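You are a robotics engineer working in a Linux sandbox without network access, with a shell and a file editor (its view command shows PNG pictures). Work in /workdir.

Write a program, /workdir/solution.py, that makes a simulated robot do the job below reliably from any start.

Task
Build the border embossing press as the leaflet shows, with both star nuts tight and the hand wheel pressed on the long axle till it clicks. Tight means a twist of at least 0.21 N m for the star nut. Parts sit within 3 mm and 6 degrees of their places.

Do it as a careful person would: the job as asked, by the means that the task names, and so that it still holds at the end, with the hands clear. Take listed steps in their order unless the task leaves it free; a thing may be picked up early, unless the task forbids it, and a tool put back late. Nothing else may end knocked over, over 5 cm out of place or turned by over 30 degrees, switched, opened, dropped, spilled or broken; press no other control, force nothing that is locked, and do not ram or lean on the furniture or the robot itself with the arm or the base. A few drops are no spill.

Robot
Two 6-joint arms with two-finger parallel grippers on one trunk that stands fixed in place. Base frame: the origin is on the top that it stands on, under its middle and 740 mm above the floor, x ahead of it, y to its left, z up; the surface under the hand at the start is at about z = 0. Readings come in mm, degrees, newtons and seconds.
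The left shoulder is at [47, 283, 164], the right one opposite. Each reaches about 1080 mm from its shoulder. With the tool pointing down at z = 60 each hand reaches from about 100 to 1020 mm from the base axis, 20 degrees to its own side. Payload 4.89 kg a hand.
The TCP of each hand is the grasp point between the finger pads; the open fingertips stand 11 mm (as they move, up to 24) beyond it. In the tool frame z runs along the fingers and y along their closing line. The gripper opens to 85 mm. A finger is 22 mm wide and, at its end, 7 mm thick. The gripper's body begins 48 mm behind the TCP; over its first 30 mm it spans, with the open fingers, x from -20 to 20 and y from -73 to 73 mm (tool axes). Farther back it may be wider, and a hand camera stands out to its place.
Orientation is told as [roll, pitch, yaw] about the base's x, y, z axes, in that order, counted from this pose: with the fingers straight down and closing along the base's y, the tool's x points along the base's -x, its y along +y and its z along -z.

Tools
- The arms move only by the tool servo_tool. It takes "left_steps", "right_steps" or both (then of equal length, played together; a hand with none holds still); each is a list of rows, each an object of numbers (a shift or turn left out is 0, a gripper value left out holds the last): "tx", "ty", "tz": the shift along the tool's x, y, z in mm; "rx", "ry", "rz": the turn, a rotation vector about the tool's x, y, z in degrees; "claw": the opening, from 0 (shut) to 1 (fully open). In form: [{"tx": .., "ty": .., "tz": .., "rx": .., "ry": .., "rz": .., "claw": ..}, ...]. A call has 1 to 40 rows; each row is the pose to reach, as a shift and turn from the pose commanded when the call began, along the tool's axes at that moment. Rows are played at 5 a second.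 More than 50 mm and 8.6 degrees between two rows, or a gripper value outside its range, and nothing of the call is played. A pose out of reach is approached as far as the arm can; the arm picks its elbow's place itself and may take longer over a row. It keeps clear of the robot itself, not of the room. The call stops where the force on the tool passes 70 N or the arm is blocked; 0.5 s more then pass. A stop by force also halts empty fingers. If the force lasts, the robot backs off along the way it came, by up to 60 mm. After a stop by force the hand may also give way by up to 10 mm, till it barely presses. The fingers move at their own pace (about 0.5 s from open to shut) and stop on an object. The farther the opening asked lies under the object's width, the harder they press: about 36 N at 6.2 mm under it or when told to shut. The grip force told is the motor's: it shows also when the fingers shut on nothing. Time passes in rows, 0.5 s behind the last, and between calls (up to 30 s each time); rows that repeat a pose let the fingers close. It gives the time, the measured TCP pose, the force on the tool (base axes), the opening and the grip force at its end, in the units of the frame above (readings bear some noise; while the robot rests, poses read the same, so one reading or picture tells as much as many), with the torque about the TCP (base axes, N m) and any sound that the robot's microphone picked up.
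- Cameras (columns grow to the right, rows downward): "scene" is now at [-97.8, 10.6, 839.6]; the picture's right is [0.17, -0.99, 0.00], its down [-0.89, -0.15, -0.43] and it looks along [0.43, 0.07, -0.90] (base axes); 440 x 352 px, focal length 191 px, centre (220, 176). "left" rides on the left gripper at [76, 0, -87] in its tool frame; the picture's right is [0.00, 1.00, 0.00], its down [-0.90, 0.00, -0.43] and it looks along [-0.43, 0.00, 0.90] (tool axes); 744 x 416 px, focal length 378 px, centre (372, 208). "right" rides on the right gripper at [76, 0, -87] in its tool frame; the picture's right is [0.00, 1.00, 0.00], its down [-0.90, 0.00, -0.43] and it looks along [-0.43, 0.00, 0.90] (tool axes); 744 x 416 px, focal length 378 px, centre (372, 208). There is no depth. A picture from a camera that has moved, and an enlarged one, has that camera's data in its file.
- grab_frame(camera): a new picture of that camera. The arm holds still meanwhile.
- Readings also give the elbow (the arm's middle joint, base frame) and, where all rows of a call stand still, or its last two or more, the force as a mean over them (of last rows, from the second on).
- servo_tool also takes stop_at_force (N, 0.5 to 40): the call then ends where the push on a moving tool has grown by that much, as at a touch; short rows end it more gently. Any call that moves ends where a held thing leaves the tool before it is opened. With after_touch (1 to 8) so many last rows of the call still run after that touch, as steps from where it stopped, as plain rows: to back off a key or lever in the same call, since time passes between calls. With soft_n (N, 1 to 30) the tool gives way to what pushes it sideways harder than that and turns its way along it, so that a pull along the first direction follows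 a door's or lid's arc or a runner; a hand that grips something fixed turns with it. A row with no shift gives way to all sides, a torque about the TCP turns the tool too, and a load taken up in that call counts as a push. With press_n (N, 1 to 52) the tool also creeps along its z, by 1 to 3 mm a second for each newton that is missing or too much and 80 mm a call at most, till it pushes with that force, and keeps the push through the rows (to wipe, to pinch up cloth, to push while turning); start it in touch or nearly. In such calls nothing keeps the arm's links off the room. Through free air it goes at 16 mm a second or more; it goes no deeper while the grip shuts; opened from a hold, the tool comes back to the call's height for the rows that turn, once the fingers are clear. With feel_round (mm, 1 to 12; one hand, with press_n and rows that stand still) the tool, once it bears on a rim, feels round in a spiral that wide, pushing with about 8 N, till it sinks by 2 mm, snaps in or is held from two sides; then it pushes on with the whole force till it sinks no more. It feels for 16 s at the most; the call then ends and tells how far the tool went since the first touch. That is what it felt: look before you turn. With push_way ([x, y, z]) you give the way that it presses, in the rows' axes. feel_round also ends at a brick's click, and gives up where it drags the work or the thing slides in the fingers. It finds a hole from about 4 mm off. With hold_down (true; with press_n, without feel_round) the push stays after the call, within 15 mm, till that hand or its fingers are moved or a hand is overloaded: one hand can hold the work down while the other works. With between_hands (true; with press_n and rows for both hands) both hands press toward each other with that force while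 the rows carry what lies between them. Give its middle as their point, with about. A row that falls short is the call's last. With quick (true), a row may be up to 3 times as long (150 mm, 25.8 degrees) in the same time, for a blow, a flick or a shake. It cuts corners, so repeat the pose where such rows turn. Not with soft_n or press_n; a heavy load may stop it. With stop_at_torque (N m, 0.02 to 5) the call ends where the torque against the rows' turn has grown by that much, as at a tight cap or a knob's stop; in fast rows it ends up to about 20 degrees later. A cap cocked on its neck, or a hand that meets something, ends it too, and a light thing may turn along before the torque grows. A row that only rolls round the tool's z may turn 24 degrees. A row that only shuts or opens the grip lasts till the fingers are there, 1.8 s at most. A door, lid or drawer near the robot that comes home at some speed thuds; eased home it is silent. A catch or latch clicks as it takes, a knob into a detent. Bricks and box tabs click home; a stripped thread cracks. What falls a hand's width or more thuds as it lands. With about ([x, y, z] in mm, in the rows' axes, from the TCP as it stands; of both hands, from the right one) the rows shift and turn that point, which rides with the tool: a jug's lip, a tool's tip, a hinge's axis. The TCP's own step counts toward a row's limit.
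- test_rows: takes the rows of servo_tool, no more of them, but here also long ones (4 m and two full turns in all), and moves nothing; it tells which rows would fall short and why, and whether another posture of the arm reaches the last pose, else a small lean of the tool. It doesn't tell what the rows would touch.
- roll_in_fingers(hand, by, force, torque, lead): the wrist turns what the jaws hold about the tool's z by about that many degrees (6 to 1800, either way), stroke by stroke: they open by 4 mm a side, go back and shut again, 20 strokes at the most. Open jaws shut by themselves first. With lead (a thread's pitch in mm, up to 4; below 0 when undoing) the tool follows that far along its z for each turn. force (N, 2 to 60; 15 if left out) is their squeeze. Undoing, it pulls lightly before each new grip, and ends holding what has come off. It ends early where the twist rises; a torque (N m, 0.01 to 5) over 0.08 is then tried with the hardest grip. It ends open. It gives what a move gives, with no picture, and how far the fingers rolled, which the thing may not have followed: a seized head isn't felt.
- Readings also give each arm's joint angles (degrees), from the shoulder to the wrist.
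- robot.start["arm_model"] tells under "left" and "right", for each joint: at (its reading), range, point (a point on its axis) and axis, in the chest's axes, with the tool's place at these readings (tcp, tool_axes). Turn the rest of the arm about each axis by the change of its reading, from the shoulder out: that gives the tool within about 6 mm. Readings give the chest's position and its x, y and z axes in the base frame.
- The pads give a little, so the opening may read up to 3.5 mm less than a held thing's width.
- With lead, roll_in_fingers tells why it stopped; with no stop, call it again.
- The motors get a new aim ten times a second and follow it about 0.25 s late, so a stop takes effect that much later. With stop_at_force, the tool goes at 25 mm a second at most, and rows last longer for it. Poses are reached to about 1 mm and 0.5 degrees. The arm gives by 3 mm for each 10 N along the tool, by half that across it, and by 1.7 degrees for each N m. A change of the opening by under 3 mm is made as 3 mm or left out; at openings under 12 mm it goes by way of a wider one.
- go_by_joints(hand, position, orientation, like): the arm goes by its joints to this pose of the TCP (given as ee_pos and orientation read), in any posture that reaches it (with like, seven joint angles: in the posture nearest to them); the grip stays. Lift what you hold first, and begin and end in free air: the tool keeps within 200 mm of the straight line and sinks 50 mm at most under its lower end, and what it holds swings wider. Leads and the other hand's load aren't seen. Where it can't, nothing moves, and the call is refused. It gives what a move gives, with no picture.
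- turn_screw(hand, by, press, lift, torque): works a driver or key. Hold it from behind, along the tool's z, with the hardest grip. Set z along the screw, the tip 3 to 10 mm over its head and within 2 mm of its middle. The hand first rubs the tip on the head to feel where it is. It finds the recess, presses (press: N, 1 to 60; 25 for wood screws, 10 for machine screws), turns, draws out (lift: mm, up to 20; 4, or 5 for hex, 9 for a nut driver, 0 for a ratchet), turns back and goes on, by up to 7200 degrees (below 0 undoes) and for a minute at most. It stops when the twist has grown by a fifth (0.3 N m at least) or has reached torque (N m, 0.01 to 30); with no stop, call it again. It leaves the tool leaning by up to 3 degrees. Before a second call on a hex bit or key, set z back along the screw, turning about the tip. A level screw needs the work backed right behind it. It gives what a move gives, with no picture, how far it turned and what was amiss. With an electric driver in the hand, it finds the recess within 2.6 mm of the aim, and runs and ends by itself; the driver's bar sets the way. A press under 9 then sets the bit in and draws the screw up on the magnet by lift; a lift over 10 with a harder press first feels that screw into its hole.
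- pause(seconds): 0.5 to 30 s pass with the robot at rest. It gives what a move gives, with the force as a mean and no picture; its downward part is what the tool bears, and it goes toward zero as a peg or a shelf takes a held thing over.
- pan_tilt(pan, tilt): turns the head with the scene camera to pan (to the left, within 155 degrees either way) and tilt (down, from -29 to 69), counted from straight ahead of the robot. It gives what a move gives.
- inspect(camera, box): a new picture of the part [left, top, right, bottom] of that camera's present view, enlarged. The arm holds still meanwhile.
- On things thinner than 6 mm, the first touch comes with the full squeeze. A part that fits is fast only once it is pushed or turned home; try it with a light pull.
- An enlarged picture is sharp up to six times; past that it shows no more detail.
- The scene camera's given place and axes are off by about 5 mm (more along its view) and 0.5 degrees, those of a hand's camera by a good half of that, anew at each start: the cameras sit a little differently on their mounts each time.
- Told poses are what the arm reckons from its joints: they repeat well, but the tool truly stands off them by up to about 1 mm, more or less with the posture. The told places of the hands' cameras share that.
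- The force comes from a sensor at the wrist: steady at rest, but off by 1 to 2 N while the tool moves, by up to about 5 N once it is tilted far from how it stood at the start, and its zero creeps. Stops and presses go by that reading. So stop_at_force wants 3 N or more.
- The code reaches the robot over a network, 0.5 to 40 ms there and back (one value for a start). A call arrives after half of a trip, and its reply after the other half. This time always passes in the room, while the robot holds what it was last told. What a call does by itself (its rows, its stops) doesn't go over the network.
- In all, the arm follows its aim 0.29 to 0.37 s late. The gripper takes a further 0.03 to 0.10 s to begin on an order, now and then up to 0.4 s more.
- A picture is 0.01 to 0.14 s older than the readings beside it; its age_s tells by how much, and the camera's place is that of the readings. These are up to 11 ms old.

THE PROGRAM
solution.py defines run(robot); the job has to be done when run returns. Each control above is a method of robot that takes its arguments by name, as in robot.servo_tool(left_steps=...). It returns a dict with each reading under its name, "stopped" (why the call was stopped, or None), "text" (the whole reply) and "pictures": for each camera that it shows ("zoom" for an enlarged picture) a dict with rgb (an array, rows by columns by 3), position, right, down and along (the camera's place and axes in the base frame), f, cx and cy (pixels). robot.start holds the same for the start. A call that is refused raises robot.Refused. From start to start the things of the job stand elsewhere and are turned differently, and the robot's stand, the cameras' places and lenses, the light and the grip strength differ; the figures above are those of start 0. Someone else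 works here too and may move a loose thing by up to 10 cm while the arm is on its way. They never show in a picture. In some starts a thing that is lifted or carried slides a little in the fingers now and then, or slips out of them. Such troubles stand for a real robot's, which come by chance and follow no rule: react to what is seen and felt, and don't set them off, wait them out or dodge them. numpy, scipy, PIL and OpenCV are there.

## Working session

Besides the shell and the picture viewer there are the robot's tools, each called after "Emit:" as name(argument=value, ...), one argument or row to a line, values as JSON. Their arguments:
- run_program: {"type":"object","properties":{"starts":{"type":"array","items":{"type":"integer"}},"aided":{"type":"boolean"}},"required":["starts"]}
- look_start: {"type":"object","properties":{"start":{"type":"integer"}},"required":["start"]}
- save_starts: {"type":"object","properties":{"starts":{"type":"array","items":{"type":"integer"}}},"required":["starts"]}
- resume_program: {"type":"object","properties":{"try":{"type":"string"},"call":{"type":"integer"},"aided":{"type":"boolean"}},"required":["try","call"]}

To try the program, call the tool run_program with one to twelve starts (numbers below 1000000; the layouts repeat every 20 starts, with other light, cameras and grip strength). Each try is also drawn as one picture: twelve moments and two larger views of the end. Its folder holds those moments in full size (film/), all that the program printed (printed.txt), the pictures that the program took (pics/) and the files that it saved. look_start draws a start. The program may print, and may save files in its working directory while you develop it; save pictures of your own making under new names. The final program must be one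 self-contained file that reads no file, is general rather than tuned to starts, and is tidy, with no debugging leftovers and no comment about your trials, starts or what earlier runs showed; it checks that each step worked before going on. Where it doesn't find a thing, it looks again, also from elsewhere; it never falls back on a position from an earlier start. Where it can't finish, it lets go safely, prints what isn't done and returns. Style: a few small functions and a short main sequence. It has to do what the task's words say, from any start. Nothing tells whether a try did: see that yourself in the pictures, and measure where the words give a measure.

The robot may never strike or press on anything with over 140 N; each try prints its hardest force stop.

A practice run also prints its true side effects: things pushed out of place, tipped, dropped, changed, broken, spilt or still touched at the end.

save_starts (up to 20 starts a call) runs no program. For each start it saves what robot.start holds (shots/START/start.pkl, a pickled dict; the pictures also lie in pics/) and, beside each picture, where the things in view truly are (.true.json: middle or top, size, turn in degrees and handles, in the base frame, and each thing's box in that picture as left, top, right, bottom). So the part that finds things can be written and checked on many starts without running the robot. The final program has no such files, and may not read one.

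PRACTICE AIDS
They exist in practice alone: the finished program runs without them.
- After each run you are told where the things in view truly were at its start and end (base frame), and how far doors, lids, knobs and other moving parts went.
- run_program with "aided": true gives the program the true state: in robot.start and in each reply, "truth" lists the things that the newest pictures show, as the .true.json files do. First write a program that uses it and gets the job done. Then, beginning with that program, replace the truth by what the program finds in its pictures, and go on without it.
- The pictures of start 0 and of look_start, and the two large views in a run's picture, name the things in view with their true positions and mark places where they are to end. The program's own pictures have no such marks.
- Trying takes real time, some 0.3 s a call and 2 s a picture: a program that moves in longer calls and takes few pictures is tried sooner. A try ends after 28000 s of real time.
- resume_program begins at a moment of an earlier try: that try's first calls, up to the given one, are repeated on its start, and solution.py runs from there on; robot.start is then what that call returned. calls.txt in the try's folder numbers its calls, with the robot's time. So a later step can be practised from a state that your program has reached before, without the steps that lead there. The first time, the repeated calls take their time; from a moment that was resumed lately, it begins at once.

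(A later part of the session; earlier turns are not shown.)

View /workdir/runs/055_start221/film.png

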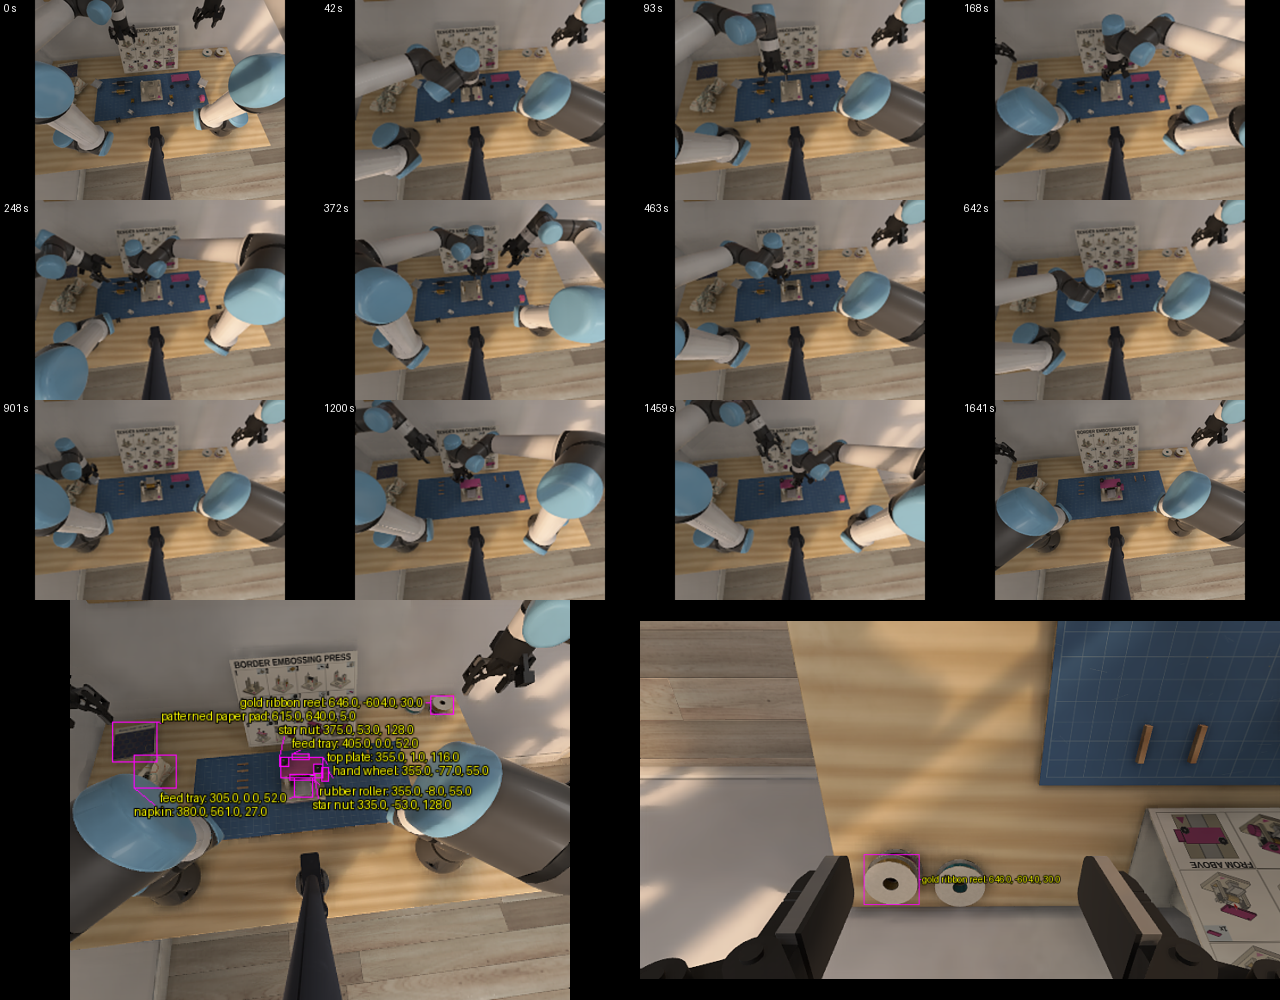

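```bash
cd /workdir; ls runs/055_start221 | head -20; cat dev/lg.sh; tail -5 runs/055_start221/calls.txt | cut -c1-400
```

```text
calls.txt
film
film.png
pics
printed.txt
solution.py
#!/bin/bash
# lg.sh run [from [to]]: the log without the routine lines
f=$(ls -d /workdir/runs/$1*/ | head -1)log.txt
awk -v a=${2:-0} -v b=${3:-99999} '{n=substr($1,2)+0; if(n>=a&&n<=b) print}' $f | grep -vE "${X:-  frame |  part |  error }" | sed -E 's/; the commanded pose.*//; s/, / /g; s/\.0\b//g; s/# test_rows (left|right).*\(row [0-9]+: ([^;]*).*/# test \1 \2/' | cut -c1-${W:-190} | uniq -c -f1 | sed -E 's/^ +1 //; s/^ +([0-9]+) /\1x /'
734 1628.8 s test_rows
735 1636.7 s servo_tool
736 1636.7 s inspect
737 1637.1 s test_rows
738 1640.9 s servo_tool
```

```bash
cd /workdir; sed -n 1,520p solution.py
```

```text
"""Builds the border embossing press with two arms and their hand cameras.

Every part has a model of its shape, which is fitted to the edges in the pictures. The parts are built in one by
one in the leaflet's order (SEATS); each is measured in the fingers before it goes in and looked at again once it
is let go. A part that has slipped or been moved is searched for and taken anew.

Lengths are in mm, angles in degrees, and a pose is a 4 x 4 matrix in the base frame.
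"""
import collections
import functools
import heapq
import itertools
from typing import NamedTuple

import cv2
import numpy as np
from scipy.optimize import least_squares
from scipy.spatial import ConvexHull, KDTree
from scipy.spatial.transform import Rotation

X, Y, Z = np.eye(3)


class Trouble(Exception):
    """A step did not go as planned."""


# ---------------------------------------------------------------- poses

def unit(v):
    v = np.asarray(v, float)
    return v / (np.linalg.norm(v, axis=-1, keepdims=True) + 1e-12)


def turn(vector):
    """The rotation matrix of a rotation vector."""
    return cv2.Rodrigues(np.radians(np.asarray(vector, float)))[0]


def turn_vector(rotation):
    return Rotation.from_matrix(rotation).as_rotvec(degrees=True)


def angle(a, b):
    return np.degrees(np.arccos(np.clip(unit(a) @ unit(b), -1, 1)))


def swing(a, b):
    """The least rotation that takes direction a to direction b."""
    axis = np.cross(unit(a), unit(b))
    if np.linalg.norm(axis) < 1e-6:
        axis = np.cross(a, X if abs(unit(a)[0]) < 0.9 else Y)
    return turn(unit(axis) * angle(a, b))


def from_line(points, a, b):
    """The least distance of the points from the stretch between a and b."""
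    along = np.clip((points - a) @ (b - a) / ((b - a) @ (b - a)), 0, 1)
    return np.linalg.norm(points - a - along[:, None] * (b - a), axis=1).min()


def pose(position=(0, 0, 0), rotation=np.eye(3)):
    result = np.eye(4)
    result[:3, :3], result[:3, 3] = rotation, position
    return result


def inv(p):
    return pose(-p[:3, :3].T @ p[:3, 3], p[:3, :3].T)


def apply(p, points):
    return np.asarray(points, float) @ p[:3, :3].T + p[:3, 3]


def shifted(p, by):
    return pose(p[:3, 3] + by, p[:3, :3])


def backed(tool, by):
    """The tool's pose, drawn back along its fingers."""
    return shifted(tool, -by * tool[:3, 2])


def difference(a, b):
    """The shift and the turn (base axes) that lead from pose a to pose b."""
    return np.r_[b[:3, 3] - a[:3, 3], turn_vector(b[:3, :3] @ a[:3, :3].T)]


def nudged(p, by):
    """The pose after a shift and a turn, given as by difference()."""
    return pose(p[:3, 3] + by[:3], turn(by[3:]) @ p[:3, :3])


# ---------------------------------------------------------------- shapes

class Solid:
    """A shape made of convex pieces, with sample points along its edges and printed or drilled marks."""

    def __init__(self, pieces, marks=(), step=1.5):
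        self.pieces = [np.asarray(piece, float) for piece in pieces]
        hulls = [ConvexHull(piece) for piece in self.pieces]
        self.planes = [np.unique(hull.equations.round(5), axis=0) for hull in hulls]
        self.corners = np.vstack(self.pieces)
        self.radius = np.linalg.norm(self.corners, axis=1).max()
        self.bounds = self.corners.min(axis=0), self.corners.max(axis=0)
        self.step = step
        self.lines = [line for hull in hulls for line in self.hull_edges(hull)]
        self.lines += [(a, b, n, n) for ring, n in marks for a, b in zip(ring, np.roll(ring, 1, 0))]

    @staticmethod
    def hull_edges(hull):
        """The edges of a convex piece: both ends and both face normals."""
        for i, neighbours in enumerate(hull.neighbors):
            for k, j in enumerate(neighbours):
                n1, n2 = hull.equations[i, :3], hull.equations[j, :3]
                if j > i and n1 @ n2 < 0.9999:
                    a, b = hull.points[np.delete(hull.simplices[i], k)]
                    yield a, b, n1, n2

    def edges(self):
        """Points on the outer edges: place, direction, both face normals, length, and whether sharp."""
        rows = []
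        for a, b, n1, n2 in self.lines:
            length = np.linalg.norm(b - a)
            count = max(1, round(length / self.step))
            rows += [np.r_[a + (b - a) * (i + 0.5) / count, (b - a) / length, n1, n2, length / count]
                     for i in range(count)]
        point, along, n1, n2, length = np.split(np.array(rows), [3, 6, 9, 12], axis=1)
        bend = np.sum(n1 * n2, axis=1, keepdims=True)
        beyond = [point + 0.2 * unit(a - b * bend) - 0.02 * b for a, b in ((n1, n2), (n2, n1))]
        outer = (bend[:, 0] > 0.9999) | ((self.clearance(beyond[0]) > 0) & (self.clearance(beyond[1]) > 0))
        sharp = (bend[:, 0] < 0.8) | (bend[:, 0] > 0.9999)
        return [v[outer] for v in (point, along, n1, n2, length[:, 0], sharp)]

    def inside(self):
        """Points spread through the shape."""
        points = box(*(np.linspace(low, high, 14)[1:-1] for low, high in zip(*self.bounds)))
        return points[self.clearance(points) < 0]

    def clearance(self, points):
        """A lower bound of each point's distance from the shape; negative inside."""
        return np.min([(points @ e[:, :3].T + e[:, 3]).max(axis=1) for e in self.planes], axis=0)

    def nearest(self, points, enough):
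        """The clearance of the nearest of many points, up to enough."""
        points = points[np.all((points > self.bounds[0] - enough) & (points < self.bounds[1] + enough), axis=1)]
        return min(enough, self.clearance(points).min()) if len(points) else enough

    def hides(self, points, eye):
        """Which of the points this shape hides from the eye."""
        behind = np.zeros(len(points), bool)
        for e in self.planes:
            near, far = points @ e[:, :3].T + e[:, 3] + 0.02, e[:, :3] @ eye + e[:, 3] + 0.02
            cut = near / (near - far + 1e-12)
            enter = np.where(near > far, cut, 0).max(axis=1).clip(0)
            leave = np.where(near > far, 1, cut).min(axis=1)
            behind |= enter < leave
        return behind


def hidden(points, eye, things):
    """Which of the points the things, as (solid, pose), hide from the eye."""
    return np.any([solid.hides(apply(inv(place), points), apply(inv(place), eye)) for solid, place in things], axis=0)


def apart(solid, place, obstacles, enough=12):
    """The least distance of a placed solid from the obstacles, up to enough."""
    corners, least = apply(place, solid.corners), enough
    low, high = corners.min(axis=0) - enough, corners.max(axis=0) + enough
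    for other, where in obstacles:
        theirs = apply(where, other.corners)
        if np.all(theirs.min(axis=0) < high) and np.all(theirs.max(axis=0) > low):
            between = inv(where) @ place
            least = min(least, other.nearest(apply(between, solid.edges[0]), least),
                        solid.nearest(apply(inv(between), other.edges[0]), least))
    return least


def distance(solid, place, obstacles, enough=12):
    """The least distance of a placed solid from the table and the obstacles, up to enough."""
    return min(apply(place, solid.corners)[:, 2].min(), apart(solid, place, obstacles, enough))


def box(xs, ys, zs):
    """All the points with these coordinates."""
    return np.array(list(itertools.product(xs, ys, zs)), float)


def both(value):
    return -value, value


def circle(radius, centre=(0, 0, 0), axis=Z, sides=24):
    a = np.arange(sides) * 2 * np.pi / sides
    return radius * np.c_[np.cos(a), np.sin(a), 0 * a] @ swing(Z, axis).T + centre


def cylinder(radius, start, end, sides=24):
    axis = np.subtract(end, start)
    return np.vstack([circle(radius, centre, axis, sides) for centre in (start, end)])


# ---------------------------------------------------------------- the parts of the press

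def star(points, outer, inner, half_heights, axis=Z):
    """The convex pieces of a knob with so many points."""
    tips, dips = circle(outer, sides=points), circle(inner, sides=2 * points)[1::2]
    return [np.array([p + z * Z for p in (0 * Z, dips[k - 1], tips[k], dips[k]) for z in half_heights])
            @ swing(Z, axis).T for k in range(points)]


def block_shape(height, grooved):
    """A bearing block: four flanges, and a half bore in the top (1) or bottom (-1) faces named."""
    def section(x):
        dip = np.sqrt(max(5.4 ** 2 - x ** 2, 0))
        return [(x, y, s * (height / 2 - dip * (s in grooved))) for y in both(10.5) for s in both(1)]

    xs = np.r_[11.55, 5.4 * np.cos(np.linspace(0, np.pi, 6)), -11.55]
    flanges = [box((11.55 * i, 17 * i), (7.5 * j, 10.5 * j), both(height / 2)) for i in both(1) for j in both(1)]
    return Solid([section(a) + section(b) for a, b in zip(xs, xs[1:])] + flanges)


def roller_shape(right_axle):
    return Solid([cylinder(14.5, -28.1 * Y, 28.1 * Y), cylinder(7.9, -42.3 * Y, 42.3 * Y),
                  cylinder(4.7, -right_axle * Y, 64 * Y)], step=3)


def rounded_slab(half_x, half_y, height, radius):
    quarter = circle(1, sides=12)[:4, :2]
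    return np.unique(np.vstack([box(both(half_x - radius * (1 - out * x)), both(half_y - radius * (1 - out * y)),
                                    (radius * (1 - up), height - radius * (1 - up)))
                                for out, up in quarter for x, y in quarter]).round(6), axis=0)


def frame_shape():
    """The frame: a slab with two slotted side walls, their studs, and two sockets for the trays."""
    pieces = [rounded_slab(80.6, 75.4, 17.6, 3.7)]
    for j in both(1):
        wall, stud = (46.6 * j, 59.9 * j), j * STUD
        pieces += [box((12.2 * i, 28 * i), wall, (17, 101.8)) for i in both(1)]
        pieces += [box(both(12.2), wall, (17, 30)), cylinder(4, stud + 101 * Z, stud + 121.3 * Z, 16)]
        pieces += [box((a * j, (a + 4) * j), both(22.5), (17, 26.9)) for a in (33.8, 62.7)]
        pieces += [box((33.8 * j, 66.7 * j), (18.5 * i, 22.5 * i), (17, 26.9)) for i in both(1)]
    return Solid(pieces, [(TRIANGLE, Z)], step=3)


def tray_shape():
    lips = [box(both(30), (26.35 * j, 29 * j), (17, 25.15)) for j in both(1)]
    return Solid([box(both(30), both(29), (13.45, 17)), box(both(12), both(17.85), (-25.15, 13.45))] + lips, step=2)


def plate_shape():
    holes = [(circle(4.7, j * STUD + 4 * k * Z), k * Z) for j in both(1) for k in both(1)]
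    return Solid([box(both(29), both(66.1), both(4))], holes, step=2.5)


def nut_shape():
    return Solid(star(7, 15, 12.9, (-2.5, 8)) + [cylinder(8.5, -8 * Z, -2.5 * Z)],
                 [(circle(4.3, 8 * k * Z), k * Z) for k in both(1)])


def wheel_shape():
    return Solid([piece @ turn(15 * Y) for piece in star(12, 24.15, 22.6, both(10.7), Y)],
                 [(circle(5.15, 10.7 * Y, Y), Y)], step=2)


def leaflet_shape(length):
    """The leaflet, which stands like a tent."""
    return Solid([[(x, y, z) for x, z in ((-96.5, 0), (96.5, 0), (0, 265)) for y in both(length / 2)]], step=8)


def turns(axis, count):
    """So many rotations, evenly spaced round an axis."""
    return [turn(axis * 360 * k / count) for k in range(count)]


class Kind:
    """A sort of part, described in the way round that it sits in the press."""

    def __init__(self, name, colour, solid, alike, grips, spin=None):
        self.name, self.colour, self.solid = name, colour, solid
        self.alike = [pose(rotation=r) for r in alike]  # the turns that leave it looking the same
        self.grips = grips                              # (closing line, middle, width)
        self.spin = spin                                # the axis about which its turn in the press is free

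    def spun_like(self, place, like):
        """The pose, with its free turn taken from another one."""
        if self.spin is None:
            return place
        return pose(place[:3, 3], swing(like[:3, :3] @ self.spin, place[:3, :3] @ self.spin) @ like[:3, :3])


STUD = np.array([20.05, 53.15, 0])
TRIANGLE = np.array([(-43.8, -50.3, 17.6), (-69.4, -63.9, 17.6), (-69.4, -36.8, 17.6)])  # marks the wheel's side
BLOCK_GRIPS = [(Y, 0 * Z, 21), (X, 0 * Z, 34)]
HALF_TURN, EITHER_WAY_UP = turns(Z, 2), [a @ b for a in turns(Z, 2) for b in turns(X, 2)]
BRASS = Kind("brass block", "yellow", block_shape(16, [1]), HALF_TURN, BLOCK_GRIPS + [(Z, 0 * Z, 16)])
WHITE = Kind("white block", "pale", block_shape(30, [1, -1]), EITHER_WAY_UP, BLOCK_GRIPS + [(Z, 0 * Z, 30)])
BLACK = Kind("black block", "dark", block_shape(26, [-1]), HALF_TURN, BLOCK_GRIPS + [(Z, 0 * Z, 26)])
RUBBER = Kind("rubber roller", "dark", roller_shape(82), turns(Y, 24), [(X, 0 * Z, 29)], Y)
PATTERN = Kind("pattern roller", "yellow", roller_shape(64), [a @ b for a in HALF_TURN for b in turns(Y, 24)],
               [(X, 0 * Z, 29)], Y)
TRAY = Kind("feed tray", "pale", tray_shape(), HALF_TURN, [(Y, 19 * Z, 58), (X, 15 * Z, 60), (X, -6 * Z, 24),
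                                                           (Y, -6 * Z, 36)])
PLATE = Kind("top plate", "pink", plate_shape(), HALF_TURN, [(X, 0 * Z, 58)])
NUT = Kind("star nut", "dark", nut_shape(), turns(Z, 7), [(X, 0.75 * X + 3 * Z, 28.5), (Y, 3 * Z, 29.2)], Z)
WHEEL = Kind("hand wheel", "pink", wheel_shape(), turns(Y, 12), [(X, 0 * Z, 46.7), (Y, 0 * Z, 21.4)], Y)
ROLLERS = RUBBER, PATTERN
THIN = TRAY, PLATE  # these are best held deep in the fingers
FRAME = frame_shape()
FRAME_KIND = Kind("frame", "pale", FRAME, HALF_TURN, [])
BOARD_TOP = 9
BOARD = Solid([box(both(165), both(390), (-BOARD_TOP, 0))], step=8)
CHOCKS = Solid([box(both(25), both(17), (0, 8))], step=3)  # that keep the hand wheel from rolling
BORDER = Solid([box(both(900), (0, 200), (0, 900))], step=300)  # of the space that the arms keep to


# ---------------------------------------------------------------- fitting shapes to pictures

class Lens:
    """What has been found out about one hand's camera; all its views share it."""

    def __init__(self):
        self.mount = np.eye(4)   # how it truly sits, relative to where it is told to be
        self.blue = np.zeros(3)  # the board's colour in it


class View:
    """A picture with its camera's pose, and the hands' own parts that hide some of it."""

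    def __init__(self, picture, lens, hand):
        axes = np.column_stack([picture[key] for key in ("right", "down", "along")])
        self.told = pose(picture["position"], Rotation.from_matrix(axes).as_matrix())
        self.shift = np.eye(4)  # a correction for this one picture
        self.focal, self.centre = picture["f"], np.array([picture["cx"], picture["cy"]]) - 0.5
        self.rgb = np.asarray(picture["rgb"])
        self.size = np.array(self.rgb.shape[1::-1])
        self.lens, self.hand = lens, list(hand)
        self.blurs = {}

    @property
    def camera(self):
        return self.shift @ self.told @ self.lens.mount

    @property
    def eye(self):
        return self.camera[:3, 3]

    def project(self, points):
        local = apply(inv(self.camera), points)
        return self.centre + self.focal * local[..., :2] / np.maximum(local[..., 2:], 1)

    def shows(self, points, margin=2):
        pixels = self.project(points)
        return np.all((pixels > margin) & (pixels < self.size - 1 - margin), axis=-1)

    def sees(self, points, things):
        """Which of the points are in the picture and not behind the fingers or the things."""
        return self.shows(points) & ~hidden(points, self.eye, self.hand + list(things))

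    def scale(self, point):
        """Pixels per mm at that point."""
        return self.focal / max(apply(inv(self.camera), point)[2], 1)

    def hues(self):
        """Warmth, greenness and brightness of each pixel."""
        red, green, blue = cv2.split(cv2.GaussianBlur(np.log(self.rgb.astype(np.float32) + 8), (0, 0), 1))
        return np.dstack([red - blue, green - (red + blue) / 2, (red + green + blue) / 3])

    def tones(self, blur):
        """The picture's logarithmic colours, blurred by about so many pixels."""
        blur = 0.7 * 1.5 ** round(np.log(max(blur, 0.7) / 0.7) / np.log(1.5))
        if blur not in self.blurs:
            self.blurs[blur] = cv2.GaussianBlur(np.log(self.rgb.astype(np.float32) + 25), (0, 0), blur)
        return self.blurs[blur]

    def outline(self, things, grow=0):
        """A mask of the pixels that the things, as (solid, pose), cover."""
        mask = np.zeros(self.size[::-1], np.uint8)
        for solid, place in things:
            for piece in solid.pieces:
                points = apply(place, piece)
                if apply(inv(self.camera), points)[:, 2].min() > 5:
                    pixels = (self.project(points).clip(-20000, 20000) * 16).astype(np.int32)
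                    cv2.fillConvexPoly(mask, cv2.convexHull(pixels), 1, shift=4)
        return cv2.dilate(mask, np.ones((2 * grow + 1,) * 2, np.uint8)) > 0


def sample(image, pixels):
    pixels = pixels.astype(np.float32)
    return cv2.remap(image, pixels[..., 0], pixels[..., 1], cv2.INTER_LINEAR, borderMode=cv2.BORDER_REPLICATE)


def visible_edges(view, solid, place, others=()):
    """The edge points in sight: place, direction, the outward way across the edge, and weight."""
    point, along, n1, n2, length, sharp = solid.edges
    eye = apply(inv(place), view.eye)
    sight = unit(eye - point)
    face1, face2 = np.sum(n1 * sight, axis=1), np.sum(n2 * sight, axis=1)
    rim = face1 * face2 <= 0
    across = np.cross(along, sight)
    foreshortening = np.linalg.norm(across, axis=1)
    across = unit(across) * np.where(np.sum(across * (n1 + n2), axis=1) < 0, -1, 1)[:, None]
    world = apply(place, point)
    index = np.flatnonzero((rim | sharp & (face1 > 0.12) & (face2 > 0.12)) & (foreshortening > 0.25)
                           & view.shows(world))
    index = index[~solid.hides(point[index] + 0.1 * unit(n1 + n2)[index], eye)]
    for other, where in list(others) + view.hand:
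        back = inv(where)
        index = index[~other.hides(apply(back, world[index]), apply(back, view.eye))]
    weight = length * foreshortening * np.where(rim, 1, 0.5)
    return world[index], along[index] @ place[:3, :3].T, across[index] @ place[:3, :3].T, weight[index]


def match_edges(view, solid, place, reach, others=()):
    """For each edge point in sight, how far across it the picture's edge lies and how clear that is."""
    point, along, across, weight = visible_edges(view, solid, place, others)
    if not len(point):
        return point, across, weight, weight, weight
    scale = view.scale(place[:3, 3])
    reach = max(reach, 2.5 / scale)
    tones = view.tones(reach * scale / 6)
    offsets = np.linspace(-reach, reach, 21)
    line = point[:, None] + offsets[:, None] * across[:, None]
    profile = np.mean([sample(tones, view.project(line + k * along[:, None])) for k in (-0.5, 0, 0.5)], axis=0)
    slope = np.linalg.norm(profile[:, 2:] - profile[:, :-2], axis=2) * 2.5
    before, here, after = slope[:, :-2], slope[:, 1:-1], slope[:, 2:]
    clear = np.where((here >= before) & (here > after), here / (here + 0.15), 0)
    best = np.argmax(clear * np.exp(-(offsets[2:-2] / reach) ** 2), axis=1)
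    before, here, after, clear = (v[np.arange(len(best)), best] for v in (before, here, after, clear))
    fine = ((after - before) / (4 * here - 2 * before - 2 * after + 1e-9)).clip(-0.5, 0.5)
    return point, across, offsets[2 + best] + fine * reach / 10, clear, weight


def edge_equations(view, solid, place, reach, others=()):
    """Weighted linear equations of the small move that brings a solid's edges onto the picture's."""
    point, across, miss, clear, weight = match_edges(view, solid, place, reach, others)
    weight = np.sqrt(weight * clear ** 2 / (1 + (3 * miss / max(reach, 0.6)) ** 2))
    return np.c_[across, np.radians(np.cross(point - place[:3, 3], across))] * weight[:, None], miss * weight


def refine(views, solid, place, others=(), reaches=(4, 3, 2, 2, 2, 1.3, 1.3, 0.8, 0.8), prior=None, firmness=None):
    """Moves a pose till the solid's edges lie on the pictures'; firmness ties it to the prior pose."""
    for reach in reaches:
        equations = [edge_equations(view, solid, place, reach, others) for view in views]
        matrix = [e[0] for e in equations] + [np.diag([0.3] * 3 + [0.1] * 3)]
        target = [e[1] for e in equations] + [np.zeros(6)]
        if prior is not None:
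            matrix.append(firmness)
            target.append(firmness @ difference(place, prior))
        place = nudged(place, np.linalg.lstsq(np.vstack(matrix), np.concatenate(target), rcond=None)[0])
    return place


def agreement(views, solid, place, others=()):
    """The share of the solid's edges in sight that the pictures show, and their length."""
    found = total = 0
    for view in views:
        _, _, miss, clear, weight = match_edges(view, solid, place, 1.2, others)
        slack = max(0.5, 0.8 / view.scale(place[:3, 3]))
        found += weight @ (np.minimum(1, clear / 0.5) ** 2 * np.exp(-(miss / slack) ** 2))
        total += weight.sum()
    return found / (total + 1e-9), total


# ---------------------------------------------------------------- searching pictures for a pose

class Match(NamedTuple):
    """How well a kind of part fits the pictures in a pose."""
    quality: float
    kind: Kind = None
    pose: np.ndarray = None


NO_MATCH = Match(0)


def best_of(matches):
    return max(matches, key=lambda match: match.quality)


class Patch:
    """The edges around a point as one view shows them, sorted by direction, for trying out many poses."""

    BINS = 12

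    def __init__(self, view, middle, radius, slack):
        self.view, self.middle, self.cell = view, middle, max(0.9, radius / 36)
        self.axes = swing(Z, middle - view.eye)
        self.half, span = int((1.3 * radius + slack) / self.cell) + 2, int(slack / self.cell)
        grid = np.mgrid[-self.half:self.half + 1, -self.half:self.half + 1].transpose(1, 2, 0) * self.cell
        tones = sample(view.tones(0.6 * self.cell * view.scale(middle)), view.project(middle + grid @ self.axes.T[:2]))
        du, dv = np.gradient(tones, axis=(0, 1))
        tensor = np.sum((du + 1j * dv) ** 2, axis=2)
        strength = np.abs(tensor) / (np.abs(tensor) + 0.04 ** 2)
        ways = np.arange(self.BINS)[:, None, None] * 2 * np.pi / self.BINS
        self.maps = (strength * np.exp(2.5 * (np.cos(np.angle(tensor) - ways) - 1))).astype(np.float32).ravel()
        self.shifts = np.mgrid[-span:span + 1, -span:span + 1].reshape(2, -1).T
        self.limit = self.half - span

    def best_shift(self, solid, rotation):
        """How well the solid, turned so, fits at its best place, and the line of sight to that place."""
        point, _, across, weight = visible_edges(self.view, solid, pose(self.middle, rotation))
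        sight, side = (point - self.view.eye) @ self.axes, 2 * self.half + 1
        flat = sight[:, :2] / sight[:, 2:] * np.linalg.norm(self.middle - self.view.eye) / self.cell
        u, v = (flat.round().astype(int).clip(-self.limit, self.limit) + self.half).T
        way = np.angle(across @ self.axes[:, 0] + 1j * (across @ self.axes[:, 1])) / np.pi * self.BINS
        index = (way.round().astype(int) % self.BINS * side + u) * side + v
        scores = weight @ (self.maps[index[:, None] + self.shifts @ (side, 1)] - 0.4)
        best = np.argmax(scores)
        return scores[best], unit(self.middle + self.axes[:, :2] @ self.shifts[best] * self.cell - self.view.eye)


def crossing(eyes, rays, near):
    """The point closest to the lines of sight."""
    across = [np.eye(3) - np.outer(ray, ray) for ray in rays] + [np.diag([1e-4, 1e-4, 0.02])]
```

Emit:
run_program(
  starts=[230,231,232,233,234,235,236,237,238,239],
  aided=false,
)

```text
start 230: the program ran to its end; ended at 1813 s after 777 calls; force stops 0; side effects: none; picture: runs/056_start230/film.png
truly, at the start (base frame, mm): brass block middle [299.0, 355.0, 17.0], turned -126.0 degrees; brass block middle [488.0, -222.0, 17.0], turned 11.0 degrees; white block middle [233.0, -9.0, 24.0], turned 119.0 degrees; black block middle [181.0, -73.0, 22.0], turned 6.0 degrees; rubber roller middle [440.0, 356.0, 24.0], turned 180.0 degrees; pattern roller middle [370.0, 365.0, 24.0], turned -180.0 degrees; top plate middle [440.0, -75.0, 21.0], turned -90.0 degrees; feed tray middle [292.0, -128.0, 34.0], turned -163.0 degrees; feed tray middle [413.0, 538.0, 34.0], turned -75.0 degrees; hand wheel middle [251.0, -194.0, 32.0], turned -141.0 degrees; star nut middle [477.0, 109.0, 17.0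], turned -65.0 degrees; star nut middle [377.0, -200.0, 17.0], turned 60.0 degrees; napkin middle [381.0, 711.0, 27.0], its own corners [[279.0, 817.0, 45.0], [317.0, 680.0, 0.0], [472.0, 615.0, 8.0], [531.0, 696.0, 15.0]], 23% lying open; press frame middle [355.0, 150.0, 70.0], turned -90.0 degrees; press leaflet middle [621.0, 204.0, 133.0], turned -88.0 degrees; blue project board middle [335.0, 150.0, 9.0], turned -90.0 degrees
truly, at the end (base frame, mm): brass block middle [354.0, 204.0, 47.0], turned 90.0 degrees; brass block middle [355.0, 97.0, 47.0], turned 90.0 degrees; white block middle [354.0, 204.0, 70.0], turned -90.0 degrees; white block middle [355.0, 97.0, 70.0], turned 90.0 degrees; black block middle [355.0, 97.0, 98.0], turned 90.0 degrees; black block middle [354.0, 204.0, 98.0], turned 90.0 degrees; rubber roller middle [355.0, 143.0, 55.0], turned -180.0 degrees; pattern roller middle [355.0, 151.0, 85.0], turned -180.0 degrees; top plate middle [354.0, 151.0, 116.0], turned -90.0 degrees; feed tray middle [405.0, 150.0, 52.0], turned -89.0 degrees; feed tray middle [305.0, 150.0, 52.0], turned -89.0 degrees; hand wheel middle [355.0, 74.0, 55.0], turned 3.0 degrees; star nut middle [374.0, 204.0, 128.0], turned -70.0 degrees; star nut middle [335.0, 97.0, 128.0], turned 57.0 degrees; napkin middle [381.0, 711.0, 27.0], its own corners [[279.0, 817.0, 45.0], [317.0, 680.0, 0.0], [472.0, 615.0, 8.0], [531.0, 696.0, 15.0]], 23% lying open; gold ribbon reel middle [646.0, -454.0, 30.0], turned 90.0 degrees
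Hitch: the white block has slipped.
Hitch: the white block has slipped.
The press is built.

start 231: the program ran to its end; ended at 1546 s after 666 calls; force stops 0; side effects: none; picture: runs/056_start231/film.png
truly, at the start (base frame, mm): brass block middle [480.0, 429.0, 17.0], turned 163.0 degrees; white block middle [336.0, 248.0, 24.0], turned 25.0 degrees; white block middle [268.0, -41.0, 24.0], turned 50.0 degrees; black block middle [279.0, 328.0, 22.0], turned 81.0 degrees; black block middle [176.0, -315.0, 13.0], turned -69.0 degrees; rubber roller middle [490.0, 306.0, 24.0], turned 180.0 degrees; pattern roller middle [420.0, 315.0, 24.0], turned -180.0 degrees; top plate middle [490.0, -125.0, 21.0], turned -90.0 degrees; feed tray middle [537.0, -270.0, 34.0], turned -95.0 degrees; feed tray middle [423.0, 545.0, 24.0], turned 97.0 degrees; hand wheel middle [301.0, -244.0, 32.0], turned -141.0 degrees; press leaflet middle [677.0, 139.0, 133.0], turned -90.0 degrees; teal ribbon reel middle [720.0, -400.0, 10.0], turned 90.0 degrees; press frame middle [405.0, 100.0, 70.0], turned -90.0 degrees; gold ribbon reel middle [696.0, -504.0, 30.0], turned 90.0 degrees; pink ribbon reel middle [700.0, -500.0, 10.0], turned 90.0 degrees
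truly, at the end (base frame, mm): brass block middle [405.0, 47.0, 47.0], turned 90.0 degrees; brass block middle [404.0, 154.0, 47.0], turned -90.0 degrees; white block middle [405.0, 154.0, 70.0], turned 90.0 degrees; white block middle [405.0, 47.0, 70.0], turned 90.0 degrees; black block middle [404.0, 154.0, 98.0], turned 90.0 degrees; black block middle [405.0, 47.0, 98.0], turned -90.0 degrees; rubber roller middle [405.0, 93.0, 55.0], turned 180.0 degrees; pattern roller middle [405.0, 100.0, 85.0], turned -180.0 degrees; top plate middle [405.0, 101.0, 116.0], turned -90.0 degrees; feed tray middle [454.0, 101.0, 52.0], turned -90.0 degrees; feed tray middle [354.0, 101.0, 52.0], turned -90.0 degrees; hand wheel middle [405.0, 24.0, 55.0], turned 180.0 degrees; star nut middle [425.0, 154.0, 128.0], turned -82.0 degrees; star nut middle [385.0, 47.0, 128.0], turned -117.0 degrees; napkin middle [431.0, 661.0, 27.0], its own corners [[332.0, 770.0, 42.0], [367.0, 629.0, 0.0], [522.0, 566.0, 8.0], [581.0, 646.0, 16.0]], 23% lying open; gold ribbon reel middle [696.0, -504.0, 30.0], turned 90.0 degrees
Hitch: the black block has moved.
Hitch: the black block was not where it had been.
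The press is built.

start 232: the program ran to its end; ended at 1442 s after 648 calls; force stops 0; side effects: none; picture: runs/056_start232/film.png
truly, at the start (base frame, mm): brass block middle [340.0, 185.0, 17.0], turned -93.0 degrees; brass block middle [554.0, -285.0, 16.0], turned 136.0 degrees; white block middle [332.0, 393.0, 24.0], turned 117.0 degrees; white block middle [248.0, -122.0, 24.0], turned -67.0 degrees; black block middle [263.0, 280.0, 22.0], turned 39.0 degrees; black block middle [285.0, -204.0, 22.0], turned 151.0 degrees; rubber roller middle [490.0, 256.0, 24.0], turned 180.0 degrees; pattern roller middle [420.0, 265.0, 24.0], turned -180.0 degrees; top plate middle [490.0, -175.0, 21.0], turned -90.0 degrees; feed tray middle [460.0, -338.0, 34.0], turned -74.0 degrees; feed tray middle [412.0, 429.0, 34.0], turned -90.0 degrees; hand wheel middle [301.0, -294.0, 32.0], turned -141.0 degrees; star nut middle [373.0, -153.0, 17.0], turned -135.0 degrees; star nut middle [363.0, -327.0, 17.0], turned -105.0 degrees; press leaflet middle [678.0, 13.0, 133.0], turned -90.0 degrees; press frame middle [405.0, 50.0, 70.0], turned -90.0 degrees
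truly, at the end (base frame, mm): brass block middle [405.0, 104.0, 47.0], turned -90.0 degrees; white block middle [405.0, -3.0, 70.0], turned 90.0 degrees; black block middle [405.0, 103.0, 98.0], turned 90.0 degrees; black block middle [404.0, -3.0, 98.0], turned 90.0 degrees; rubber roller middle [404.0, 42.0, 55.0], turned 0.0 degrees; pattern roller middle [404.0, 50.0, 85.0], turned 0.0 degrees; top plate middle [405.0, 50.0, 116.0], turned -90.0 degrees; feed tray middle [354.0, 50.0, 52.0], turned -90.0 degrees; feed tray middle [454.0, 50.0, 52.0], turned -90.0 degrees; hand wheel middle [405.0, -27.0, 55.0], turned -180.0 degrees; star nut middle [425.0, 103.0, 128.0], turned -149.0 degrees; star nut middle [384.0, -3.0, 128.0], turned -100.0 degrees; napkin middle [431.0, 611.0, 27.0], its own corners [[329.0, 717.0, 45.0], [367.0, 580.0, 0.0], [522.0, 515.0, 8.0], [581.0, 596.0, 15.0]], 23% lying open; gold ribbon reel middle [696.0, -554.0, 30.0], turned 90.0 degrees; pink ribbon reel middle [700.0, -550.0, 10.0], turned 90.0 degrees
The press is built.

start 233: the program ran to its end; ended at 1700 s after 733 calls; force stops 0; side effects: none; picture: runs/056_start233/film.png
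truly, at the start (base frame, mm): brass block middle [412.0, 223.0, 17.0], turned 80.0 degrees; brass block middle [404.0, -336.0, 17.0], turned 105.0 degrees; white block middle [288.0, 19.0, 24.0], turned -166.0 degrees; white block middle [232.0, -255.0, 24.0], turned -174.0 degrees; black block middle [250.0, 128.0, 22.0], turned 144.0 degrees; rubber roller middle [490.0, 106.0, 24.0], turned 180.0 degrees; pattern roller middle [420.0, 115.0, 24.0], turned -180.0 degrees; top plate middle [490.0, -325.0, 21.0], turned -90.0 degrees; feed tray middle [537.0, 247.0, 34.0], turned -166.0 degrees; hand wheel middle [301.0, -444.0, 32.0], turned -141.0 degrees; star nut middle [546.0, -267.0, 17.0], turned 92.0 degrees; star nut middle [527.0, -462.0, 17.0], turned -112.0 degrees; press leaflet middle [678.0, -121.0, 133.0], turned -88.0 degrees; press frame middle [405.0, -100.0, 70.0], turned -90.0 degrees; teal ribbon reel middle [720.0, -600.0, 10.0], turned 90.0 degrees; blue project board middle [385.0, -100.0, 9.0], turned -90.0 degrees
truly, at the end (base frame, mm): brass block middle [404.0, -46.0, 47.0], turned 90.0 degrees; brass block middle [405.0, -153.0, 47.0], turned 90.0 degrees; white block middle [404.0, -46.0, 70.0], turned 90.0 degrees; white block middle [405.0, -153.0, 70.0], turned -90.0 degrees; black block middle [404.0, -46.0, 98.0], turned -90.0 degrees; black block middle [404.0, -153.0, 98.0], turned 90.0 degrees; rubber roller middle [404.0, -108.0, 55.0], turned -180.0 degrees; pattern roller middle [404.0, -99.0, 85.0], turned 0.0 degrees; top plate middle [405.0, -100.0, 116.0], turned 90.0 degrees; feed tray middle [355.0, -99.0, 52.0], turned 90.0 degrees; feed tray middle [454.0, -100.0, 52.0], turned -90.0 degrees; hand wheel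 middle [405.0, -177.0, 55.0], turned -180.0 degrees; star nut middle [424.0, -47.0, 128.0], turned 115.0 degrees; star nut middle [385.0, -153.0, 128.0], turned -124.0 degrees; napkin middle [431.0, 461.0, 27.0], its own corners [[329.0, 567.0, 45.0], [367.0, 430.0, 0.0], [522.0, 365.0, 8.0], [581.0, 446.0, 15.0]], 23% lying open; patterned paper pad middle [665.0, 540.0, 5.0], turned -83.0 degrees
Hitch: the black block has moved.
Hitch: the black block was not where it had been.
Hitch: the black block has slipped.
The press is built.

start 234: the program ran to its end; ended at 1505 s after 656 calls; force stops 0; side effects: none; picture: runs/056_start234/film.png
truly, at the start (base frame, mm): brass block middle [350.0, -31.0, 17.0], turned -143.0 degrees; brass block middle [563.0, -153.0, 13.0], turned -128.0 degrees; white block middle [201.0, 259.0, 15.0], turned 155.0 degrees; white block middle [255.0, -47.0, 24.0], turned -134.0 degrees; black block middle [316.0, 405.0, 22.0], turned 112.0 degrees; black block middle [219.0, -345.0, 13.0], turned 105.0 degrees; rubber roller middle [490.0, 306.0, 24.0], turned 180.0 degrees; pattern roller middle [420.0, 315.0, 24.0], turned -180.0 degrees; top plate middle [490.0, -125.0, 21.0], turned -90.0 degrees; feed tray middle [449.0, -287.0, 34.0], turned -17.0 degrees; feed tray middle [535.0, 545.0, 24.0], turned -94.0 degrees; hand wheel middle [301.0, -244.0, 32.0], turned -141.0 degrees; star nut middle [418.0, -57.0, 17.0], turned -132.0 degrees; press leaflet middle [683.0, 96.0, 133.0], turned -90.0 degrees; teal ribbon reel middle [720.0, -400.0, 10.0], turned 90.0 degrees; press frame middle [405.0, 100.0, 70.0], turned -90.0 degrees
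truly, at the end (base frame, mm): brass block middle [405.0, 154.0, 47.0], turned -90.0 degrees; white block middle [404.0, 154.0, 70.0], turned -90.0 degrees; white block middle [404.0, 47.0, 70.0], turned -90.0 degrees; black block middle [404.0, 154.0, 98.0], turned 90.0 degrees; black block middle [405.0, 47.0, 98.0], turned -90.0 degrees; rubber roller middle [404.0, 92.0, 55.0], turned 0.0 degrees; pattern roller middle [404.0, 101.0, 85.0], turned -180.0 degrees; top plate middle [405.0, 100.0, 116.0], turned -90.0 degrees; feed tray middle [454.0, 100.0, 52.0], turned -90.0 degrees; feed tray middle [355.0, 101.0, 52.0], turned 90.0 degrees; hand wheel middle [405.0, 23.0, 55.0], turned 180.0 degrees; star nut middle [424.0, 153.0, 128.0], turned -140.0 degrees; star nut middle [385.0, 47.0, 128.0], turned -121.0 degrees; napkin middle [431.0, 661.0, 27.0], its own corners [[329.0, 767.0, 44.0], [367.0, 628.0, 0.0], [523.0, 564.0, 6.0], [581.0, 646.0, 15.0]], 23% lying open; gold ribbon reel middle [696.0, -504.0, 30.0], turned 90.0 degrees; pink ribbon reel middle [700.0, -500.0, 10.0], turned 90.0 degrees
Hitch: the fingers missed the rubber roller.
The press is built.

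start 235: the program ran to its end; ended at 1781 s after 779 calls; force stops 0; side effects: none; picture: runs/056_start235/film.png
truly, at the start (base frame, mm): brass block middle [563.0, 393.0, 12.0], turned -11.0 degrees; brass block middle [364.0, -241.0, 17.0], turned -127.0 degrees; white block middle [338.0, 437.0, 24.0], turned -161.0 degrees; white block middle [208.0, -75.0, 20.0], turned -51.0 degrees; black block middle [246.0, 310.0, 22.0], turned -66.0 degrees; black block middle [283.0, -127.0, 22.0], turned 8.0 degrees; rubber roller middle [490.0, 306.0, 24.0], turned 180.0 degrees; pattern roller middle [420.0, 315.0, 24.0], turned -180.0 degrees; top plate middle [490.0, -125.0, 21.0], turned -90.0 degrees; feed tray middle [481.0, -345.0, 24.0], turned -84.0 degrees; feed tray middle [487.0, 450.0, 34.0], turned -176.0 degrees; hand wheel middle [301.0, -244.0, 32.0], turned -141.0 degrees; star nut middle [435.0, -90.0, 17.0], turned -94.0 degrees; star nut middle [567.0, -159.0, 13.0], turned -90.0 degrees; press leaflet middle [673.0, 95.0, 133.0], turned -91.0 degrees; press frame middle [405.0, 100.0, 70.0], turned -90.0 degrees
truly, at the end (base frame, mm): brass block middle [405.0, 47.0, 47.0], turned 90.0 degrees; brass block middle [405.0, 154.0, 47.0], turned -90.0 degrees; white block middle [405.0, 154.0, 70.0], turned 90.0 degrees; white block middle [405.0, 47.0, 70.0], turned -90.0 degrees; black block middle [405.0, 154.0, 98.0], turned -90.0 degrees; black block middle [404.0, 47.0, 98.0], turned -90.0 degrees; rubber roller middle [404.0, 93.0, 55.0], turned 0.0 degrees; pattern roller middle [404.0, 100.0, 85.0], turned 0.0 degrees; top plate middle [404.0, 100.0, 116.0], turned -90.0 degrees; feed tray middle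 [355.0, 100.0, 52.0], turned 90.0 degrees; feed tray middle [454.0, 101.0, 52.0], turned 90.0 degrees; hand wheel middle [404.0, 24.0, 55.0], turned 180.0 degrees; star nut middle [425.0, 153.0, 128.0], turned -84.0 degrees; star nut middle [385.0, 47.0, 128.0], turned -39.0 degrees; napkin middle [431.0, 661.0, 27.0], its own corners [[329.0, 767.0, 45.0], [367.0, 630.0, 0.0], [522.0, 565.0, 8.0], [581.0, 646.0, 15.0]], 23% lying open; gold ribbon reel middle [696.0, -504.0, 30.0], turned 90.0 degrees
Hitch: the brass block has moved.
Hitch: the brass block was not where it had been.
The press is built.

start 236: the program ran to its end; ended at 1421 s after 627 calls; force stops 0; side effects: none; picture: runs/056_start236/film.png
truly, at the start (base frame, mm): brass block middle [501.0, 369.0, 17.0], turned 26.0 degrees; brass block middle [352.0, -192.0, 17.0], turned -2.0 degrees; white block middle [208.0, 207.0, 20.0], turned -121.0 degrees; white block middle [281.0, -124.0, 24.0], turned -23.0 degrees; black block middle [294.0, 339.0, 22.0], turned -172.0 degrees; black block middle [289.0, -201.0, 22.0], turned 37.0 degrees; rubber roller middle [490.0, 256.0, 24.0], turned 180.0 degrees; pattern roller middle [420.0, 265.0, 24.0], turned -180.0 degrees; top plate middle [490.0, -175.0, 21.0], turned -90.0 degrees; feed tray middle [525.0, -328.0, 34.0], turned -44.0 degrees; feed tray middle [545.0, 481.0, 21.0], turned -47.0 degrees; hand wheel middle [301.0, -294.0, 32.0], turned -141.0 degrees; star nut middle [390.0, -61.0, 17.0], turned 47.0 degrees; star nut middle [396.0, -320.0, 17.0], turned 79.0 degrees; press leaflet middle [675.0, 18.0, 133.0], turned -89.0 degrees; press frame middle [405.0, 50.0, 70.0], turned -90.0 degrees
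truly, at the end (base frame, mm): brass block middle [404.0, 104.0, 47.0], turned 90.0 degrees; white block middle [404.0, 104.0, 70.0], turned -90.0 degrees; white block middle [404.0, -2.0, 70.0], turned -90.0 degrees; black block middle [404.0, 104.0, 98.0], turned 90.0 degrees; black block middle [405.0, -3.0, 98.0], turned 90.0 degrees; rubber roller middle [405.0, 42.0, 55.0], turned -180.0 degrees; pattern roller middle [405.0, 51.0, 85.0], turned -180.0 degrees; top plate middle [405.0, 50.0, 116.0], turned -90.0 degrees; feed tray middle [454.0, 51.0, 52.0], turned -90.0 degrees; feed tray middle [355.0, 50.0, 52.0], turned -90.0 degrees; hand wheel middle [405.0, -27.0, 55.0], turned 1.0 degrees; star nut middle [424.0, 103.0, 128.0], turned 96.0 degrees; star nut middle [385.0, -3.0, 128.0], turned 81.0 degrees; napkin middle [430.0, 611.0, 27.0], its own corners [[330.0, 718.0, 44.0], [367.0, 579.0, 0.0], [520.0, 516.0, 8.0], [581.0, 596.0, 15.0]], 23% lying open; gold ribbon reel middle [696.0, -554.0, 30.0], turned 90.0 degrees; pink ribbon reel middle [700.0, -550.0, 10.0], turned 90.0 degrees
The press is built.

start 237: the program ran to its end; ended at 1620 s after 704 calls; force stops 0; side effects: none; picture: runs/056_start237/film.png
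truly, at the start (base frame, mm): brass block middle [483.0, -283.0, 17.0], turned 130.0 degrees; white block middle [288.0, 160.0, 24.0], turned -167.0 degrees; white block middle [197.0, -139.0, 11.0], turned 153.0 degrees; black block middle [241.0, 291.0, 22.0], turned 31.0 degrees; rubber roller middle [490.0, 256.0, 24.0], turned 180.0 degrees; pattern roller middle [420.0, 265.0, 24.0], turned -180.0 degrees; top plate middle [490.0, -175.0, 21.0], turned -90.0 degrees; feed tray middle [546.0, -306.0, 34.0], turned -4.0 degrees; feed tray middle [461.0, 485.0, 24.0], turned 93.0 degrees; hand wheel middle [301.0, -294.0, 32.0], turned -141.0 degrees; press leaflet middle [672.0, -13.0, 133.0], turned -93.0 degrees; press frame middle [405.0, 50.0, 70.0], turned -90.0 degrees; teal ribbon reel middle [720.0, -450.0, 10.0], turned 90.0 degrees; blue project board middle [385.0, 50.0, 9.0], turned -90.0 degrees; gold ribbon reel middle [696.0, -554.0, 30.0], turned 90.0 degrees; pink ribbon reel middle [700.0, -550.0, 10.0], turned 90.0 degrees
truly, at the end (base frame, mm): brass block middle [405.0, 104.0, 47.0], turned -90.0 degrees; white block middle [405.0, 104.0, 70.0], turned -90.0 degrees; white block middle [405.0, -3.0, 70.0], turned -90.0 degrees; black block middle [405.0, 103.0, 98.0], turned 90.0 degrees; black block middle [404.0, -3.0, 98.0], turned 90.0 degrees; rubber roller middle [405.0, 42.0, 55.0], turned 0.0 degrees; pattern roller middle [405.0, 50.0, 85.0], turned 180.0 degrees; top plate middle [404.0, 50.0, 116.0], turned -90.0 degrees; feed tray middle [455.0, 50.0, 52.0], turned -90.0 degrees; feed tray middle [355.0, 51.0, 52.0], turned -90.0 degrees; hand wheel middle [405.0, -27.0, 55.0], turned 180.0 degrees; star nut middle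 [425.0, 103.0, 128.0], turned -116.0 degrees; star nut middle [385.0, -3.0, 128.0], turned -176.0 degrees; napkin middle [431.0, 611.0, 27.0], its own corners [[329.0, 718.0, 44.0], [367.0, 580.0, 0.0], [522.0, 515.0, 8.0], [581.0, 596.0, 15.0]], 23% lying open; gold ribbon reel middle [696.0, -554.0, 30.0], turned 90.0 degrees; pink ribbon reel middle [700.0, -550.0, 10.0], turned 90.0 degrees
Hitch: the fingers missed the white block.
Hitch: the white block was not where it had been.
The press is built.

start 238: the program ran to its end; ended at 1468 s after 669 calls; force stops 0; side effects: none; picture: runs/056_start238/film.png
truly, at the start (base frame, mm): brass block middle [353.0, 288.0, 17.0], turned -147.0 degrees; white block middle [285.0, 211.0, 24.0], turned -100.0 degrees; white block middle [330.0, -217.0, 24.0], turned 69.0 degrees; black block middle [313.0, 344.0, 22.0], turned 168.0 degrees; black block middle [236.0, -179.0, 22.0], turned 154.0 degrees; rubber roller middle [490.0, 256.0, 24.0], turned 180.0 degrees; pattern roller middle [420.0, 265.0, 24.0], turned -180.0 degrees; top plate middle [490.0, -175.0, 21.0], turned -90.0 degrees; feed tray middle [473.0, -333.0, 34.0], turned 178.0 degrees; feed tray middle [447.0, 492.0, 21.0], turned 26.0 degrees; hand wheel middle [301.0, -294.0, 32.0], turned -141.0 degrees; star nut middle [501.0, -53.0, 17.0], turned -177.0 degrees; star nut middle [385.0, -278.0, 17.0], turned -4.0 degrees; teal ribbon reel middle [720.0, -450.0, 10.0], turned 90.0 degrees; press leaflet middle [680.0, -40.0, 133.0], turned -90.0 degrees; gold ribbon reel middle [696.0, -554.0, 30.0], turned 90.0 degrees
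truly, at the end (base frame, mm): brass block middle [405.0, 104.0, 47.0], turned -90.0 degrees; white block middle [405.0, 104.0, 70.0], turned -90.0 degrees; white block middle [405.0, -3.0, 70.0], turned 90.0 degrees; black block middle [404.0, 104.0, 98.0], turned 90.0 degrees; black block middle [405.0, -3.0, 98.0], turned 90.0 degrees; rubber roller middle [405.0, 43.0, 55.0], turned -180.0 degrees; pattern roller middle [405.0, 50.0, 85.0], turned 180.0 degrees; top plate middle [404.0, 51.0, 116.0], turned -90.0 degrees; feed tray middle [454.0, 50.0, 52.0], turned -90.0 degrees; feed tray middle [355.0, 51.0, 52.0], turned -90.0 degrees; hand wheel middle [405.0, -26.0, 55.0], turned 1.0 degrees; star nut middle [424.0, 104.0, 128.0], turned 168.0 degrees; star nut middle [385.0, -2.0, 128.0], turned 6.0 degrees; napkin middle [430.0, 610.0, 27.0], its own corners [[330.0, 718.0, 44.0], [367.0, 580.0, 0.0], [519.0, 517.0, 4.0], [581.0, 597.0, 15.0]], 23% lying open; gold ribbon reel middle [696.0, -554.0, 30.0], turned 90.0 degrees; pink ribbon reel middle [700.0, -550.0, 10.0], turned 90.0 degrees
Hitch: the fingers missed the white block.
Hitch: the white block was not where it had been.
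The press is built.

start 239: the program ran to its end; ended at 1548 s after 667 calls; force stops 0; side effects: none; picture: runs/056_start239/film.png
truly, at the start (base frame, mm): brass block middle [348.0, 298.0, 17.0], turned -13.0 degrees; brass block middle [352.0, -50.0, 17.0], turned 91.0 degrees; white block middle [256.0, 258.0, 24.0], turned -12.0 degrees; white block middle [280.0, -11.0, 24.0], turned 119.0 degrees; black block middle [305.0, 329.0, 22.0], turned 26.0 degrees; black block middle [283.0, -354.0, 13.0], turned -121.0 degrees; rubber roller middle [490.0, 306.0, 24.0], turned 180.0 degrees; pattern roller middle [420.0, 315.0, 24.0], turned -180.0 degrees; top plate middle [490.0, -125.0, 21.0], turned -90.0 degrees; feed tray middle [501.0, -268.0, 34.0], turned -3.0 degrees; hand wheel middle [301.0, -244.0, 32.0], turned -141.0 degrees; star nut middle [434.0, -12.0, 17.0], turned 18.0 degrees; star nut middle [373.0, -176.0, 17.0], turned -47.0 degrees; press leaflet middle [673.0, 126.0, 133.0], turned -87.0 degrees; napkin middle [431.0, 661.0, 27.0], its own corners [[329.0, 767.0, 45.0], [367.0, 630.0, 0.0], [522.0, 565.0, 8.0], [581.0, 646.0, 15.0]], 23% lying open; teal ribbon reel middle [720.0, -400.0, 10.0], turned 90.0 degrees
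truly, at the end (base frame, mm): brass block middle [404.0, 154.0, 47.0], turned -90.0 degrees; white block middle [404.0, 154.0, 70.0], turned -90.0 degrees; white block middle [405.0, 48.0, 70.0], turned 90.0 degrees; black block middle [404.0, 154.0, 98.0], turned 90.0 degrees; black block middle [405.0, 47.0, 98.0], turned -90.0 degrees; rubber roller middle [404.0, 92.0, 55.0], turned 1.0 degrees; pattern roller middle [405.0, 100.0, 85.0], turned -180.0 degrees; top plate middle [405.0, 100.0, 116.0], turned -90.0 degrees; feed tray middle [454.0, 101.0, 52.0], turned -90.0 degrees; feed tray middle [355.0, 101.0, 52.0], turned 90.0 degrees; hand wheel middle [405.0, 23.0, 55.0], turned 1.0 degrees; star nut middle [424.0, 153.0, 128.0], turned 94.0 degrees; star nut middle [385.0, 47.0, 128.0], turned -119.0 degrees; napkin middle [431.0, 661.0, 27.0], its own corners [[329.0, 767.0, 45.0], [367.0, 630.0, 0.0], [522.0, 565.0, 8.0], [581.0, 646.0, 15.0]], 23% lying open; gold ribbon reel middle [696.0, -504.0, 30.0], turned 90.0 degrees; pink ribbon reel middle [700.0, -500.0, 10.0], turned 90.0 degrees
The press is built.
```

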